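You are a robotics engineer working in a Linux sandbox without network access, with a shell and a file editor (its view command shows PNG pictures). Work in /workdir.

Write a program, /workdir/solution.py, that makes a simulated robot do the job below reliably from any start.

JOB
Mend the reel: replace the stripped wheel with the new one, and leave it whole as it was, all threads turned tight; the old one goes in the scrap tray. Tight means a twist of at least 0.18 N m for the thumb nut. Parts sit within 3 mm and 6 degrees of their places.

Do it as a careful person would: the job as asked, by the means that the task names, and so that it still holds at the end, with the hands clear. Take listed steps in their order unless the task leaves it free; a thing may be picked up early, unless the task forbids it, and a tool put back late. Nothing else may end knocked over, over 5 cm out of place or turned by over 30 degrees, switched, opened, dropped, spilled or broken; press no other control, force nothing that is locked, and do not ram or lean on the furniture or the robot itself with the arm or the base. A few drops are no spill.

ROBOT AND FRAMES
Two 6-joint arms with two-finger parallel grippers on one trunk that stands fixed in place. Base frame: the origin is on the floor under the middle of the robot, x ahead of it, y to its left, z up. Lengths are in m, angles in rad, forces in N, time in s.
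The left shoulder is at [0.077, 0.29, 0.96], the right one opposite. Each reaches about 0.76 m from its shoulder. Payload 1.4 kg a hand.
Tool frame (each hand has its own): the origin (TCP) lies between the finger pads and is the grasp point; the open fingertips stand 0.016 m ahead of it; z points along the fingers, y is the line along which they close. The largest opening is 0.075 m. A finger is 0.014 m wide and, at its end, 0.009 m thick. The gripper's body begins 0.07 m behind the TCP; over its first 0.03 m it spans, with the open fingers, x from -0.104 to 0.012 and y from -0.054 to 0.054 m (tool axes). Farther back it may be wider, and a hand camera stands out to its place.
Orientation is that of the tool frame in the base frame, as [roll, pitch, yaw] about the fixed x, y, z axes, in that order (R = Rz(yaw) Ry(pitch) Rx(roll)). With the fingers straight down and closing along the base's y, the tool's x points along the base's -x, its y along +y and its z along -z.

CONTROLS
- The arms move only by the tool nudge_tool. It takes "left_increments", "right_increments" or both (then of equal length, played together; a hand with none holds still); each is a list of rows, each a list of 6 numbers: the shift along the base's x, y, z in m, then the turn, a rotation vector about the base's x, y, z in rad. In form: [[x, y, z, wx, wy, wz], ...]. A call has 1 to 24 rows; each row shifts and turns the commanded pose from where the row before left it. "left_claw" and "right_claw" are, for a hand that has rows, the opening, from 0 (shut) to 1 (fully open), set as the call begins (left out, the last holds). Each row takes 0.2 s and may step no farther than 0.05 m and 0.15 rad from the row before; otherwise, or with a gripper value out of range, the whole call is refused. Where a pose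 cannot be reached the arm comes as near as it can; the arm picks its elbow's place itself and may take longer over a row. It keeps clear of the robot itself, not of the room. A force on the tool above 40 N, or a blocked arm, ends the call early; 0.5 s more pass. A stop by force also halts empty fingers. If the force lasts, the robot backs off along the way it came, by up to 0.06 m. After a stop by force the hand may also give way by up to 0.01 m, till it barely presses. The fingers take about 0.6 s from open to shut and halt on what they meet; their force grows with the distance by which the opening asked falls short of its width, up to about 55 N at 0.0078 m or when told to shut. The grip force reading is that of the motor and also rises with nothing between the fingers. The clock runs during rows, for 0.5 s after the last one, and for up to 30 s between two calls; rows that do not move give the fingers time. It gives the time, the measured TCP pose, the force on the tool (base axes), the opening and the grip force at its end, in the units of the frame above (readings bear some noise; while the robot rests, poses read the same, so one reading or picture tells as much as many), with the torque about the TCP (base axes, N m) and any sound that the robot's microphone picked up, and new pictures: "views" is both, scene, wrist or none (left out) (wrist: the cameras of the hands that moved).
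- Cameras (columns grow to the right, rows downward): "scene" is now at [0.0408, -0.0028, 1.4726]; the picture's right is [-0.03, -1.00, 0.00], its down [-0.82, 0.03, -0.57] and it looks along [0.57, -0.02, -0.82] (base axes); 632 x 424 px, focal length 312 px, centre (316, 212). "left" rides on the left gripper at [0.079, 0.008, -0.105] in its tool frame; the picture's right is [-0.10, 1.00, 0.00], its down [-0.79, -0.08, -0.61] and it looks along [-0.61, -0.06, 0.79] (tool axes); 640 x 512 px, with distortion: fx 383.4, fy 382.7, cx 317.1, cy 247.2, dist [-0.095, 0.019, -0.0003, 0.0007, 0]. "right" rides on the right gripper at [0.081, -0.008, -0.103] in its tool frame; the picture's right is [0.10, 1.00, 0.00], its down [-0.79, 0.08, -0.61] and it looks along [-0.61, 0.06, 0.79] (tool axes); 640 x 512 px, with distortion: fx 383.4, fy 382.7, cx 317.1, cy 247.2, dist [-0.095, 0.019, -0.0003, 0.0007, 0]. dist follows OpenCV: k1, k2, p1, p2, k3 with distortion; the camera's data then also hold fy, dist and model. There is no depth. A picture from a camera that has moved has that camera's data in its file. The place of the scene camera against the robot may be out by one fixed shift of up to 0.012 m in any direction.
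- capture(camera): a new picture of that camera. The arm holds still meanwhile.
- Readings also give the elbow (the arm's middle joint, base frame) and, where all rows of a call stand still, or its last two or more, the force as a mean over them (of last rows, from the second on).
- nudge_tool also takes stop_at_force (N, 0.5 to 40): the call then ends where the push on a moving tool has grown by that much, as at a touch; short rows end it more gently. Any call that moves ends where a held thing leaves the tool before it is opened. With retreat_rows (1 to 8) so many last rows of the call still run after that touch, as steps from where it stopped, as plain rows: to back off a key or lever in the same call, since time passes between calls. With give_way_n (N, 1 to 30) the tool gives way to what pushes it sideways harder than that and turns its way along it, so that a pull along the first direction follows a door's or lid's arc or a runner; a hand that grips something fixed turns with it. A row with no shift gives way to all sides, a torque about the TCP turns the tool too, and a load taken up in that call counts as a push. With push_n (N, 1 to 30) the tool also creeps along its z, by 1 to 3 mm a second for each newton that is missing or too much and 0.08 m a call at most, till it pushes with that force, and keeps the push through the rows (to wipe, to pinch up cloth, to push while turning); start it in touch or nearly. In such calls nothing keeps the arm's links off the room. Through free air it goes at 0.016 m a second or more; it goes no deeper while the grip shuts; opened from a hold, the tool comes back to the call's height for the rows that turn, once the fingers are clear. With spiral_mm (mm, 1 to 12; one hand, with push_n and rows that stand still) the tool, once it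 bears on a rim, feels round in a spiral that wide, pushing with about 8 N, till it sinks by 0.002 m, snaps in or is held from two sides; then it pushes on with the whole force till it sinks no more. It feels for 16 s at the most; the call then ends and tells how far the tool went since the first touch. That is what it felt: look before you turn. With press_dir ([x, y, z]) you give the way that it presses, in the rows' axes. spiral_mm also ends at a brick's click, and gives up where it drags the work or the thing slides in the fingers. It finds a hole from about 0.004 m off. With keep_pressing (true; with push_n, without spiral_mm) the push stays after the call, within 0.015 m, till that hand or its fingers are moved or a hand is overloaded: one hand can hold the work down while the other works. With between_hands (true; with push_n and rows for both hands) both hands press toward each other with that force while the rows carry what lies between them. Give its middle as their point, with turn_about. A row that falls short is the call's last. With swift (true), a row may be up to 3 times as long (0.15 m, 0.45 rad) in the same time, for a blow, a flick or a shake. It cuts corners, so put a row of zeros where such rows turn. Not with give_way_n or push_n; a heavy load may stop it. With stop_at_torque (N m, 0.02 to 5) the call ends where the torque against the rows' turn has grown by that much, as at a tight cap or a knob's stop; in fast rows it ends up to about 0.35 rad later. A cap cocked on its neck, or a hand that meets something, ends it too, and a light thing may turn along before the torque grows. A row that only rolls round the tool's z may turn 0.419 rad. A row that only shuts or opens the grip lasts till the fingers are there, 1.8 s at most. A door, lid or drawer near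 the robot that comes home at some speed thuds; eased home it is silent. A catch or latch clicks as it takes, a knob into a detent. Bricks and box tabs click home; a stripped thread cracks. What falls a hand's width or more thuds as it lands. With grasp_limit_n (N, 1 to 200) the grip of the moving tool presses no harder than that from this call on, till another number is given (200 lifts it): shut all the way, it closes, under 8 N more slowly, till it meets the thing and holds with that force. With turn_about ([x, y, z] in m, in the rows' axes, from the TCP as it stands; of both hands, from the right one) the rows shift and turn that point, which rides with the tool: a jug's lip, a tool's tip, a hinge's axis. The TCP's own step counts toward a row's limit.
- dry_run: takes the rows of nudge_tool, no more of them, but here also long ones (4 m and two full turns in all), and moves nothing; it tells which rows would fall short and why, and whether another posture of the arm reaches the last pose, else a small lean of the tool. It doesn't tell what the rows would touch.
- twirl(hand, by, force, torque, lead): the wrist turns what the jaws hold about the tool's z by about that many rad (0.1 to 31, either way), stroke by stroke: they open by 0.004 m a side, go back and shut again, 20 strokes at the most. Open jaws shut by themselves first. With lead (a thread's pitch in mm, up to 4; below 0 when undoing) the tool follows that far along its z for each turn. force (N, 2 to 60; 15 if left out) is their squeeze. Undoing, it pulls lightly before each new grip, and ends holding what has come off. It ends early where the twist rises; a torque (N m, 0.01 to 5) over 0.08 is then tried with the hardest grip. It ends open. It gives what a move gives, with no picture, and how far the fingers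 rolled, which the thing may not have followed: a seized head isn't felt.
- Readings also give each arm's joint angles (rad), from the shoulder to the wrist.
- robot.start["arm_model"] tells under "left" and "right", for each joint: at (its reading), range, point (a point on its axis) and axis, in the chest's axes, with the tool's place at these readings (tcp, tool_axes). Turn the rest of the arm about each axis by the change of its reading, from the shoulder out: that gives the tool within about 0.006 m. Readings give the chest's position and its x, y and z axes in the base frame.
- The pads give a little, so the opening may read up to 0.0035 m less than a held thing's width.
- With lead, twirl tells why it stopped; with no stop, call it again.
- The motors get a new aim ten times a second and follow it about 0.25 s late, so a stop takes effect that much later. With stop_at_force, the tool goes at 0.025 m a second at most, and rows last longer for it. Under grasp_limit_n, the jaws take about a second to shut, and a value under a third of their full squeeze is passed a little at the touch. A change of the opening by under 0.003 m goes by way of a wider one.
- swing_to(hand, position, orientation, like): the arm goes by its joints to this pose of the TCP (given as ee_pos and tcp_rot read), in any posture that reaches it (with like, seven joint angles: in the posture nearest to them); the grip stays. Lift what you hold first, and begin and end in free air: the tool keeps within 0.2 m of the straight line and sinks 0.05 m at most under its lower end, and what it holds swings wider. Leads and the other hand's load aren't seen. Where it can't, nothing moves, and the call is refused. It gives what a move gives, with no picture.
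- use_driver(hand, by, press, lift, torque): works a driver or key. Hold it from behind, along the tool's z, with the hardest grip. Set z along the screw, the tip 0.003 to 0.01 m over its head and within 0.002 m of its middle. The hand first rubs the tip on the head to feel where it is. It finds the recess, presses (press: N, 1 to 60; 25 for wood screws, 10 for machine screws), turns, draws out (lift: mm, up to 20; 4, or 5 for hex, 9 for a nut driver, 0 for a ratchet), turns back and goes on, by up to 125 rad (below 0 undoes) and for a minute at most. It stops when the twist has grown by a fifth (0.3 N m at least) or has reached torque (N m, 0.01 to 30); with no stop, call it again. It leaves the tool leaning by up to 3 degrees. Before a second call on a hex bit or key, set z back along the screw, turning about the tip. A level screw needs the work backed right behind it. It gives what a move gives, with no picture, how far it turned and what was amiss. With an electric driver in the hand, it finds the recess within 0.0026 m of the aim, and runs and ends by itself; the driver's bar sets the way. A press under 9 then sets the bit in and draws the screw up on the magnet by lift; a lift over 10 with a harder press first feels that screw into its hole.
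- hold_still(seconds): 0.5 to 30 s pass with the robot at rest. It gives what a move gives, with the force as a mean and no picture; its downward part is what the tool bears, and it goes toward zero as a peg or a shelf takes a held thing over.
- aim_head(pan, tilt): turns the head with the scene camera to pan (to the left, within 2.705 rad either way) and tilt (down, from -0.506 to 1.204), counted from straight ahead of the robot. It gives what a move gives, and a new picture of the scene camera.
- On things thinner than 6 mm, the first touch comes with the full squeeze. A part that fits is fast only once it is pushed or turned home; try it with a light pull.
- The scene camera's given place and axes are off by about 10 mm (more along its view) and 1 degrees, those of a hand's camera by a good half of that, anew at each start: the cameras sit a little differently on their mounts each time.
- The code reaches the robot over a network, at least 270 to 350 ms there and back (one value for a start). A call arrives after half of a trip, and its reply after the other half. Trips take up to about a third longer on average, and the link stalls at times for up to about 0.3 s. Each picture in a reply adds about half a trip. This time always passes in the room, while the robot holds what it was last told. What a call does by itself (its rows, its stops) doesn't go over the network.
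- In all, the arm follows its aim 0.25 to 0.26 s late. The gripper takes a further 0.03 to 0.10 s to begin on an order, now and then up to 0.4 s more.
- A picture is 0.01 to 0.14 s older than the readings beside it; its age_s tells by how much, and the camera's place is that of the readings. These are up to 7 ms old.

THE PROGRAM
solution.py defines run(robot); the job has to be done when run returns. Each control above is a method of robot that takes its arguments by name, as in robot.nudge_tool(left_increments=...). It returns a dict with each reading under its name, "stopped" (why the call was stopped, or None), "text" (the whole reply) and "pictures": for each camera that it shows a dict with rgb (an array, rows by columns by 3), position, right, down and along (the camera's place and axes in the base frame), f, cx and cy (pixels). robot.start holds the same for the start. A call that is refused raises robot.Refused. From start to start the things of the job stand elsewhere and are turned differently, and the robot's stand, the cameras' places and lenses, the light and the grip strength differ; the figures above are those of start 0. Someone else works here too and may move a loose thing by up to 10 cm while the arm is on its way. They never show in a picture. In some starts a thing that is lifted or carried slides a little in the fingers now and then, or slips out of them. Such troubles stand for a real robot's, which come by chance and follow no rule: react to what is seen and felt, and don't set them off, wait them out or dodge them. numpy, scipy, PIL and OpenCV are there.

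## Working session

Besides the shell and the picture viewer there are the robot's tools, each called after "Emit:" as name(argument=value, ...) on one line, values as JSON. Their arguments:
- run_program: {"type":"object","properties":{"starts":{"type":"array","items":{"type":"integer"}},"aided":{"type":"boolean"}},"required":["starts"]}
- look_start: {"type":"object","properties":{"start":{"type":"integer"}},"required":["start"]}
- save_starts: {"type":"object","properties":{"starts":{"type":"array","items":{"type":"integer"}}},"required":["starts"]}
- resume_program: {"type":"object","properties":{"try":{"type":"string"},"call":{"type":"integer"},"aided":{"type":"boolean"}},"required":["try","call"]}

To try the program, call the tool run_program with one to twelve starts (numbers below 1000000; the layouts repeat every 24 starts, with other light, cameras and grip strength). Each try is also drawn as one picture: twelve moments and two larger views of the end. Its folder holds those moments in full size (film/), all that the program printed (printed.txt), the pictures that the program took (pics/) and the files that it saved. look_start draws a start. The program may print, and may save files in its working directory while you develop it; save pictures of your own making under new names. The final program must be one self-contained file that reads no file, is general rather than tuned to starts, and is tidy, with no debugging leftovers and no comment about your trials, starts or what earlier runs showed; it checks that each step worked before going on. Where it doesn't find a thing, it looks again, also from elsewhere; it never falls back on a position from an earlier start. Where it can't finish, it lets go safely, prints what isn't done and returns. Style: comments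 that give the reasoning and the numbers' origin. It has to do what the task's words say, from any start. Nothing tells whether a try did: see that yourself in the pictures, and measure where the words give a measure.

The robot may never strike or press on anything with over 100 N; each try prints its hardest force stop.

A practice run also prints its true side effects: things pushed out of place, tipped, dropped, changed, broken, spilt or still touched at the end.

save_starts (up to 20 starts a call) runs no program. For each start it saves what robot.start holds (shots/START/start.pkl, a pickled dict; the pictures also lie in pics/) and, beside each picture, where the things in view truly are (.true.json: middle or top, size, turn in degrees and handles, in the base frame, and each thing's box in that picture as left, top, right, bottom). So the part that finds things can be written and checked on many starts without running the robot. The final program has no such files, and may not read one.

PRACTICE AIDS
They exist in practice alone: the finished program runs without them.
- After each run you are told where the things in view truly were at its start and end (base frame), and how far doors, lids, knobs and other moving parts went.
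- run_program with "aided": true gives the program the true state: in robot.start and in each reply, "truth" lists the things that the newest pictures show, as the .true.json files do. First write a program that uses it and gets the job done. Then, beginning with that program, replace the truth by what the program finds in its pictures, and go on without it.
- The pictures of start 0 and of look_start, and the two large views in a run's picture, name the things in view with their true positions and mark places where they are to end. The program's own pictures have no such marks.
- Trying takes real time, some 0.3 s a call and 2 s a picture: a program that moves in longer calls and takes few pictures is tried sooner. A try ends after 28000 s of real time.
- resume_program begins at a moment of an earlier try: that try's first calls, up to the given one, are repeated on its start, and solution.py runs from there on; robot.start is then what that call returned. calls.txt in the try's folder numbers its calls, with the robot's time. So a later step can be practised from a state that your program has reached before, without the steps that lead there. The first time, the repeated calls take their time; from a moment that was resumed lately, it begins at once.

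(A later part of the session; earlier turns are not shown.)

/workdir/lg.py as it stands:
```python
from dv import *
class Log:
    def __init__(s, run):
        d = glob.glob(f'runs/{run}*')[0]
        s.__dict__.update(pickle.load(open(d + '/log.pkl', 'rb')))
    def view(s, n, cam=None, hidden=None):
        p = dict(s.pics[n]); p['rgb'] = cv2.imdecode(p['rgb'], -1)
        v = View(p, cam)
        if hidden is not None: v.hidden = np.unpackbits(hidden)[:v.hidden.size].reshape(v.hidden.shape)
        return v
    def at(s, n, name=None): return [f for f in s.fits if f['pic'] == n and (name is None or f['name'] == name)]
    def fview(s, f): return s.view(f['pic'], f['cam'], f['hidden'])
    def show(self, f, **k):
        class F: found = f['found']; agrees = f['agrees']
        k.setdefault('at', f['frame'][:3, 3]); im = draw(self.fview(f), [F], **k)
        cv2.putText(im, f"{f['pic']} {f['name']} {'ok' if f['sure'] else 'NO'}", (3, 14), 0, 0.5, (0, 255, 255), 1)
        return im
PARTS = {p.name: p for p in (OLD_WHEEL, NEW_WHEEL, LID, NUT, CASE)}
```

```bash
cd /workdir && sed -n 311,600p src/f_job.py; cat dv.py; cat t13.py; cat t17.py; ls runs
```

```text
        self.see_held(view)
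        self.see_reel(view)

    def take_from_bench(self, arm, part, place, yaw, lean):
        frame, doubt = upright(place), spread([8 * MM, 8 * MM, 3 * MM], [1 * DEG, 1 * DEG, TOOTH if part.toothed else 1e-3])
        self.travel(arm, grip_pose(place + (part.grip + LOW_HOVER) * UP, yaw, lean))
        arm.open(FULL_OPENING if part is not NUT else 55 * MM)
        for above in (20 * MM, 6 * MM, 0):
            view = self.look(arm)
            fit = part.find(view, pose(frame[:3, :3], self.above(frame[:3, 3], 0)), doubt, self.others())
            if not fit.sure:
                raise Trouble(f"the {part.name} is not where it was")
            frame, doubt[:2, :2] = fit.frame, np.eye(2) * (3 * MM) ** 2
            goal = grip_pose(carry(frame, part.grip * UP), yaw, lean)
            if above == 6 * MM:
                arm.open(part.width + JAW_ROOM)
            if above:
                arm.go(shifted(goal, above * UP), 8 * MM)
        arm.settle(goal, 1 * MM)
        self.close_on(arm, part, fit)
        arm.rise(12 * MM, 12 * MM)
        self.see_held(self.look(arm))
        arm.rise(LOW_HOVER - 12 * MM, LOW_HOVER)

    def set_on_bench(self, spot):
        hold, (place, yaw) = self.hold, spot
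        arm, part = hold.arm, hold.part
        self.travel(arm, hold.tool_for(place + LOW_HOVER * UP, yaw))
        self.survey.occupy(place, part.radius)
        view = self.look(arm)
        self.see_held(view)
        view.hidden |= view.mask_of(carry(hold.frame, part.hull), 4)
        patch = place + lattice((1, 0.2), (1, 0.2), (0, 1)) * 0.75 * (part.radius + 8 * MM)
        if view.share_of(lambda rgb: azure(rgb) | warm(rgb) | pale(rgb), patch)[0] > 0.15:
            raise Trouble(f"the place meant for the {part.name} is no longer free")
        arm.go(hold.tool_for(place + 6 * MM * UP, yaw), 10 * MM)
        if arm.lower(hold.tool_for(place, yaw), beyond=10 * MM) > 8 * MM:
            raise Trouble(f"the {part.name} does not come down on the bench")
        self.let_go()
        arm.rise(LOW_HOVER, LOW_HOVER / 2)

    def set_in_tray(self, goal):
        hold, arm = self.hold, self.hold.arm
        self.travel(arm, shifted(goal, LOW_HOVER * UP))
        view = self.look(arm)
        self.see_held(view)
        view.hidden |= view.mask_of(carry(hold.frame, OLD_WHEEL.hull), 3)
        fit = TRAY.find(view, self.tray, spread([10 * MM, 10 * MM, 2 * MM], [1 * DEG, 1 * DEG, 5 * DEG]))
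        if fit.share < 0.6 or fit.count < 15:
            raise Trouble("the tray is not where it was")
        goal = shifted(goal, fit.frame[:3, 3] - self.tray[:3, 3])
        arm.settle(shifted(goal, LOW_HOVER * UP), 4 * MM)
        arm.go(shifted(goal, 6 * MM * UP), 10 * MM)
        if arm.lower(goal, beyond=10 * MM) > 12 * MM:
            raise Trouble("the stripped wheel does not come down in the tray")
        self.let_go(10 * MM)
        self.scrapped = True
        arm.rise(LOW_HOVER, LOW_HOVER / 2)

    def line_up(self, yaw, within):
        """Brings the held part's bore just over the stud, seeing both in one picture."""
        hold, arm = self.hold, self.hold.arm
        for looks in range(6):
            view = self.look(arm)
            seen = self.see_held(view) & self.see_reel(view)
            aim = hold.tool_for(self.above(self.post, STUD_TOP + 3 * MM), yaw)
            off = np.linalg.norm((hold.frame[:3, 3] - self.post)[:2])
            if looks and seen and off < 1.3 * within and arm.miss(aim) < 1.5 * MM:
                return
            if off > 3 * MM:
                arm.go(shifted(aim, 4 * MM * UP))
            arm.settle(aim, within)

    def set_on_post(self, yaw):
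        """Feels the held part down the post; where it is held up, lifts it and lines it up anew."""
        hold = self.hold
        arm, part = hold.arm, hold.part
        seat = part.seat + (THREAD if part is NUT else 0)
        self.travel(arm, hold.tool_for(self.above(self.post, HOVER - part.grip), yaw))
        if part.toothed:  # with its teeth where the old one's were, it passes the pawl
            yaw += wrapped(TEETH * (self.tooth_phase - bearing(hold.frame[:3, 0]))) / TEETH
        for _ in range(5):
            self.line_up(yaw, 0.5 * MM if part is NUT else 0.8 * MM)
            left = arm.lower(hold.tool_for(self.above(self.post, seat), yaw), 4 * MM if part is NUT else 8 * MM)
            if left < 2 * MM:
                self.stack[part] = pose(levelled(hold.frame)[:3, :3], self.above(self.post, seat))
                return self.leave_post()
            print(f"The {part.name} is held up {left / MM:.0f} mm above its seat; lining it up again.")
            arm.rise(self.jig[2, 3] + STUD_TOP + 5 * MM - hold.frame[2, 3])
        raise Trouble(f"the {part.name} does not go onto the post")

    def leave_post(self):
        """Lets go of a part on the post, and sees from above how it sits."""
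        arm, part = self.hold.arm, self.hold.part
        self.let_go()
        arm.rise(self.jig[2, 3] + HOVER - arm.pinch[2], 25 * MM)
        view = self.look(arm)
        self.see_reel(view)
        self.follow_on_post(view, part, self.height_of(self.stack[part]))

    # ---------------------------------------------------------------- the thread

    @property
    def nut_rise(self):
        return self.height_of(self.stack[NUT]) - NUT.seat

    def plan_strokes(self):
        """The arm that can turn farthest over the post, the yaw in the middle of its stroke, and half of it."""
        for half in np.array([88, 80, 65, 50, 35]) * DEG:
            for arm in self.nearest_hands(self.post):
                middle = bearing(self.post - arm.shoulder)
                poses = [grip_pose(self.above(self.post, height), middle + share * half, SCREWING_LEAN)
                         for height in (NUT.seat + NUT.grip, HOVER) for share in (-1, -0.5, 0, 0.5, 1)]
                if all(self.survey.headroom(carry(frame, hand_points(FULL_OPENING))) > 10 * MM and
                       arm.reaches(frame) for frame in poses):
                    return arm, middle, half
        raise Trouble("neither hand can turn over the post")

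    def begin_strokes(self):
        """Brings the open hand down round the nut."""
        arm, middle, half = self.plan_strokes()
        for other in self.arms:
            if other is not arm:
                self.stand_clear(other)
        view = self.come_over_post(arm, middle, SCREWING_LEAN, NUT.width + JAW_ROOM)
        self.follow_on_post(view, NUT, NUT.seat + THREAD / 2)
        arm.settle(grip_pose(self.above(self.post, HOVER), middle, SCREWING_LEAN), 2.5 * MM)
        arm.go(grip_pose(self.above(self.post, NUT.seat + self.nut_rise + NUT.grip + 2 * MM), middle, SCREWING_LEAN),
               10 * MM)
        self.look(arm)
        return arm, middle, half

    def swing_round_nut(self, arm, middle, yaw, height, climb=0.0, **options):
        """Turns the hand about the post to a yaw, by way of middle, its pinch climbing from height."""
        start = middle + wrapped(facing(arm.tool) - middle)
        return arm.follow([grip_pose(self.above(self.post, height + share * climb), start + share * (yaw - start),
                                     SCREWING_LEAN) for share in eased(int(abs(yaw - start) / 0.146) + 1)], **options)

    def grip_nut(self, arm, middle, yaw, force):
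        self.swing_round_nut(arm, middle, yaw, NUT.seat + self.nut_rise + NUT.grip + 0.5 * MM)
        view = self.look(arm)
        self.see_reel(view)
        fit = self.follow_on_post(view, NUT, NUT.seat + self.nut_rise)
        arm.settle(grip_pose(self.above(self.post, NUT.seat + self.nut_rise + NUT.grip), yaw, SCREWING_LEAN), 1.5 * MM)
        self.close_on(arm, NUT, fit, force)

    def turn_nut(self, middle, yaw, press=1 * MM, **options):
        """One stroke along the thread, leaning on the nut lightly; gives the angle turned, and any stop."""
        arm = self.hold.arm
        start = middle + wrapped(facing(arm.tool) - middle)
        stopped = self.swing_round_nut(arm, middle, yaw, arm.pinch[2] - self.jig[2, 3] - press,
                                       (yaw - start) / (2 * np.pi) * PITCH, free=False, **options)
        return middle + wrapped(facing(arm.tool) - middle) - start, stopped

    def unscrew(self):
        """Undoes the nut, and ends holding it above the stud."""
        arm, middle, half = self.begin_strokes()
        counted = self.nut_rise
        for _ in range(int(11 * np.pi / half)):
            # A nut that lags behind the strokes slips in the pads, and is gripped harder.
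            self.grip_nut(arm, middle, middle - half, GRIP_FORCE if counted - self.nut_rise < 1.5 * MM else 50.0)
            climbed = self.turn_nut(middle, middle + half)[0] / (2 * np.pi) * PITCH
            counted += climbed
            if counted > THREAD + 0.4 * MM and self.nut_rise + climbed > THREAD - 0.1 * MM:
                # Still on the thread, the nut would lift the whole reel: try 5 mm and watch the lid.
                arm.rise(5 * MM, free=False)
                lid = self.see_on_post(self.look(arm), LID, LID.seat)
                if lid.sure and self.height_of(lid.frame) < LID.seat + 1.2 * MM and \
                        self.height_of(self.hold.frame) > NUT.seat + THREAD + 2 * MM:
                    self.stack.pop(NUT)
                    return self.draw_off(arm)
                arm.lower(shifted(arm.tool, -5 * MM * UP))
            self.let_go()
        raise Trouble("the thumb nut does not come off")

    def screw_down(self):
        """Runs the nut down its thread, and tightens it in small steps while reading the twist."""
        arm, middle, half = self.begin_strokes()
        counted, idle = self.nut_rise, []
        for _ in range(int(12 * np.pi / half)):
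            lags = self.nut_rise - counted > 1.5 * MM
            self.grip_nut(arm, middle, middle + half, 45.0 if lags else GRIP_FORCE)
            angle, stopped = self.turn_nut(middle, middle - half, 3 * MM if lags else 1 * MM, stop_at_torque=0.2)
            counted += angle / (2 * np.pi) * PITCH
            friction = np.median(idle) if idle else 0.1
            if self.nut_rise < 1.5 * MM and (stopped or arm.twist > friction + 0.1):
                while arm.twist < friction + TIGHT and wrapped(facing(arm.tool) - middle) > 4 * DEG - half:
                    self.turn_nut(middle, middle + wrapped(facing(arm.tool) - middle) - 5 * DEG, 0)
                if arm.twist >= friction + TIGHT:
                    self.leave_post()
                    self.tight = self.nut_rise < 1 * MM
                    return
            elif not stopped:
                idle.append(arm.twist)
            self.let_go()
        raise Trouble("the thumb nut does not come tight")

    # ---------------------------------------------------------------- the steps

    def move(self, part):
        """Brings a part from wherever it is to where it is wanted next."""
        if part is OLD_WHEEL:
            self.tray = self.seek("scrap tray", lambda: self.survey.find_slab(TRAY))
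        if part in self.stack:
            if part is not OLD_WHEEL:
                self.look_over_bench()
            if part is NUT:
                self.unscrew()
                return self.park()
            arm, lean, yaw, errand = self.route(part, self.stack[part][:3, 3], True)
            self.take_from_post(arm, part, yaw, lean)
        else:
            place = self.seek(part.name, lambda: self.survey.find_part(part, [(self.post, 0.06)]))
            self.survey.build_heights(self.jig, [carry(upright(place), part.hull * [1.15, 1.15, 1])])
            arm, lean, yaw, errand = self.route(part, place, False)
            self.take_from_bench(arm, part, place, yaw, lean)
        errand()

    def park(self):
        hold = self.hold
        spot = next(self.places_on_bench(hold.arm, hold.part, hold.lean, self.post), None)
        if spot is None:
            raise Trouble(f"there is no room on the bench for the {hold.part.name}")
        self.set_on_bench(spot)

    def track_down(self):
        """Looks for a part that has gone astray, first on the post."""
        part = self.astray
        arm, lean, yaw = next(self.grips(part, self.above(self.post, part.seat), True))
        view = self.come_over_post(arm, yaw, lean, FULL_OPENING)
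        fits = [self.see_on_post(view, part, height) for height in np.arange(part.seat + 4 * MM, STUD_TOP, 12 * MM)]
        best = max(fits, key=lambda fit: fit.sure * fit.count)
        if best.sure:
            self.stack[part] = best.frame
        self.astray = None

    def back_off(self):
        """After a trouble: notes a part that has left the hand, and lifts the hands out of harm's way."""
        hold = self.hold
        if hold and (hold.part in self.stack or not hold.arm.holds(hold.part)):
            self.let_go()
            self.stack.pop(hold.part, None)
            self.astray = hold.part
        for arm in self.arms:
            if not self.hold and arm.opening < 30 * MM:
                arm.release(44 * MM)
            near_post = np.linalg.norm((arm.pinch - self.post)[:2]) < 0.07
            short = self.jig[2, 3] + (HOVER if near_post else LOW_HOVER + LID.grip) - arm.pinch[2]
            if short > 5 * MM:
                arm.rise(short, 12 * MM)

    def next_step(self):
        top = max(self.stack, key=lambda part: part.seat)
        perched = self.height_of(self.stack[top]) - top.seat > (THREAD + 2 * MM if top is NUT else 1.5 * MM)
        if self.hold:
            self.park()
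        elif self.astray:
            self.track_down()
        elif OLD_WHEEL in self.stack or perched:
            self.move(top)
        elif not self.scrapped:
            self.move(OLD_WHEEL)
        elif top is not NUT:
            self.move({CASE: NEW_WHEEL, NEW_WHEEL: LID, LID: NUT}[top])
        else:
            self.screw_down()

    def mend(self):
        self.find_reel()
        troubles = 0
        while not self.tight:
            try:
                self.next_step()
            except Trouble as trouble:
                print(f"Trouble: {trouble}.")
                troubles += 1
                if troubles > 4:
                    raise
                self.back_off()
        for arm in self.arms:
            self.stand_clear(arm)


def run(robot):
    Job(robot).mend()
from lib import *
import pickle,glob,json,time
from mont import mont
np.set_printoptions(precision=2,suppress=True,linewidth=200)
def rpose(r,h): return pose(Rotation.from_euler('xyz',r[h+'_tcp_rot']).as_matrix(),r[h+'_ee_pos'])
def draw(view,fits=(),curves=(),s=2,at=None,half=110,gamma=1,mask=False):
    rgb=255*(view.rgb/255)**gamma
    if mask: rgb=rgb*(1-0.4*view.hidden[...,None])
    im=cv2.resize(rgb.clip(0,255).astype(np.uint8),None,fx=s,fy=s,interpolation=cv2.INTER_CUBIC)
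    P=lambda u:tuple(int(round(k)) for k in np.clip((u+0.5)*s-0.5,-1e4,1e4))
    for f in fits:
        if f is None: continue
        for u,a in zip(f.found,f.agrees): cv2.circle(im,P(u),1,(0,255,0) if a else (255,0,255),-1)
    for C in curves:
        for u in view.project(C): cv2.circle(im,P(u),1,(255,255,0),-1)
    if at is not None:
        u=view.project(at).astype(int).clip(0,[view.width,view.height]); h=half
        im=np.pad(im,((h*s,h*s),(h*s,h*s),(0,0)))[u[1]*s:(u[1]+2*h)*s,u[0]*s:(u[0]+2*h)*s]
    im=im[...,::-1].copy()
    return cv2.rotate(im,cv2.ROTATE_180) if view.width==640 and view.height==512 else im
def ring(r,z,n=40,c=(0,0)): return r*heading(np.linspace(0,2*np.pi,n,endpoint=False))+[*c,z]
def truth_of(n):
    T={}
    for f in glob.glob(f'shots/{n}/pics/*.true.json'):
        for t in json.load(open(f))['things']:
            if 'centre' in t: T[t['name']]=t
    return T
from lg import *
import sys
L=Log(sys.argv[1]); a,b=map(int,sys.argv[2:4])
np.set_printoptions(precision=1,suppress=True,linewidth=250,floatmode='fixed',sign=' ')
f=lambda v:' '.join('%6.1f'%(x*1e3) for x in v)
for side,q0,aim,lash,qg,q,st,n,k,c in L.moves:
    if a<=c<=b:
        ch=Chain(L.start,side); cmd=ch.solve(aim,q)
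        print(c,side[0],'%2d'%n,'F' if k.get('free',True) else 'c','want',f((qg-q0)[:4]),'| did',f((q-q0)[:4]),'| lead',f((cmd-q)[:4]),'| play',f(st[6:10]))
from lg import *
L=Log('019_start2')
ims=[]
for n in (232,234,237):
    f=L.at(n,'new wheel')[0]; v=L.fview(f)
    print(n,v.share_of(azure,carry(f['frame'],NEW_WHEEL.face)), v.at(v.rgb,v.project(carry(f['frame'],NEW_WHEEL.face)))[::4])
    ims.append(L.show(f,s=3,half=70))
cv2.imwrite('o.png',np.hstack(ims))
002_start1
004_start1
005_start5
008_start0
008_start1
008_start20
008_start8
009_start5
010_start5
011_start5
012_start5
013_start5
014_start0
014_start11
014_start12
014_start15
014_start17
014_start2
014_start20
014_start21
014_start4
014_start7
014_start8
014_start9
015_start5
016_start5
017_start5
018_start5
019_start0
019_start11
019_start2
019_start7
```

```bash
cd /workdir && ls runs/019_start0 && grep -n -E "set_on_post|held up|Trouble" runs/019_start0/printed.txt | head -40; tail -25 runs/019_start0/printed.txt | cut -c1-250
```

```text
calls.txt
film
film.png
log.pkl
pics
printed.txt
solution.py
501:[ 346  730.5] set_on_post 0.654
562:[ 389  813.2] set_on_post -0.575
613:[ 424  881.2] set_on_post -0.575
651:The thumb nut is held up 7 mm above its seat; lining it up again.
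674:The thumb nut is held up 7 mm above its seat; lining it up again.
711:The thumb nut is held up 7 mm above its seat; lining it up again.
726:The thumb nut is held up 7 mm above its seat; lining it up again.
741:The thumb nut is held up 6 mm above its seat; lining it up again.
743:Trouble: the thumb nut does not go onto the post.
785:[ 528 1047.9] set_on_post -0.575
802:The thumb nut is held up 7 mm above its seat; lining it up again.
820:The thumb nut is held up 7 mm above its seat; lining it up again.
836:The thumb nut is held up 7 mm above its seat; lining it up again.
[ 719 1466.0]   turn_nut -> (-0.048, None)
[ 721 1468.6] grip_nut left -0.574 0.298 30.000
[ 722 1472.3]       mv l 13 by[-1.12 -2.71  1.38] err[-1.5   0.11 -1.34] [-0.25  0.17 -0.4 ] w43.9 tw-0.07 
[ 723 1472.3]     plate ok  n85 sh0.93 st0.2 d[-0.18 -0.15  0.06] r[-0.05  0.01 -0.07] prior[1.51 1.51 1.51] sd[0.19 0.3  0.12]
[ 723 1472.3]     fit lid            ok  n73 sh0.78 st0.2 at[-0.33  1.59 39.02] tilt[-0.    0.01] d[0.14 0.13 0.02]  T[490.  32. 790.] y-94 t0
[ 723 1472.3]     fit thumb nut      ok  n64 sh0.83 st0.8 at[-0.23  1.37 61.53] tilt[ 0.65 -1.65] d[ 0.1  -0.22 -0.32]  T[490.  31. 809.] y-126 t0
[ 724 1474.8]       mv l  3 by[ 1.67 -0.04  0.52] err[0.29 0.33 0.48] [0.16 0.   0.2 ] w43.9 tw-0.08 
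[ 725 1477.2] turn_nut -0.574 -1.447 0.001
[ 726 1478.7]   !! nudge_tool stopped in row 3 (left hand): the torque grew by the amount asked; the commanded pose is now the measured one []
[ 726 1478.7]       mv l 14 by[ 0.93  3.19 -1.35] err[ 0.36 -5.44  1.57] [-0.91  0.1  92.11] w25.6 tw-0.12 contact
[ 726 1478.7]   turn_nut -> (-0.147, stopped in row 3 (left hand): the torque grew by the amount asked; the commanded pose is now the measured one)
[ 726 1478.7] turn_nut -0.574 0.073 0
[ 727 1480.1]       mv l  2 by[-2.51  2.82  0.  ] err[ 2.05 -0.75 -0.65] [-0.   -0.46  1.29] w25.6 tw0.20 contact
[ 727 1480.1]   turn_nut -> (-0.065, None)
[ 727 1480.1] turn_nut -0.574 0.009 0
[ 728 1481.5]       mv l  2 by[-2.05  0.91  0.  ] err[ 3.07 -0.21  0.36] [-0.35 -0.62  2.93] w25.6 tw0.41 contact
[ 728 1481.5]   turn_nut -> (-0.036, None)
[ 728 1481.5] leave_post
[ 731 1486.2]       mv l  5 by[ 0.    0.   15.82] err[-2.21  1.27 -4.46] [0.46 0.77 0.01] w44.0 tw0.02 
[ 732 1488.7]       mv l  7 by[ 2.21 -1.27 20.27] err[-0.29  0.15  0.57] [0.08 0.11 0.02] w44.0 tw0.03 
[ 733 1488.7]     plate ok  n79 sh1.00 st0.4 d[-0.34 -0.21 -0.34] r[ 0.13 -0.03 -0.02] prior[1.52 1.52 1.52] sd[0.6  0.39 0.17]
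[ 733 1488.7]     fit lid            ok  n79 sh0.81 st0.2 at[-0.37  1.74 38.99] tilt[0.01 0.  ] d[-0.04  0.15 -0.01]  T[490.  32. 790.] y-94 t0
[ 733 1488.7]     fit thumb nut      ok  n62 sh0.81 st0.6 at[-0.33  1.58 61.42] tilt[ 0.66 -1.66] d[ 0.04 -0.17 -0.11]  T[490.  31. 809.] y-130 t0
[ 734 1494.6]       mv l 20 by[-234.68  351.89  143.64] err[ 1.63 -0.52  4.36] [ 0.74 -0.84  0.28] w44.0 tw0.07 
[ 734 1494.6] END real 1230 cpu 95 [array([ 2.61,  0.44,  0.  ,  0.2 ,  0.52,  0.54,  3.96, 16.86,  7.83,  4.99,  3.39,  4.67]), array([ 2.51,  0.56,  0.05,  0.  ,  0.72,  1.09,  3.63, 14.35,  7.33,  4.19,  4.86,  6.49])]
```

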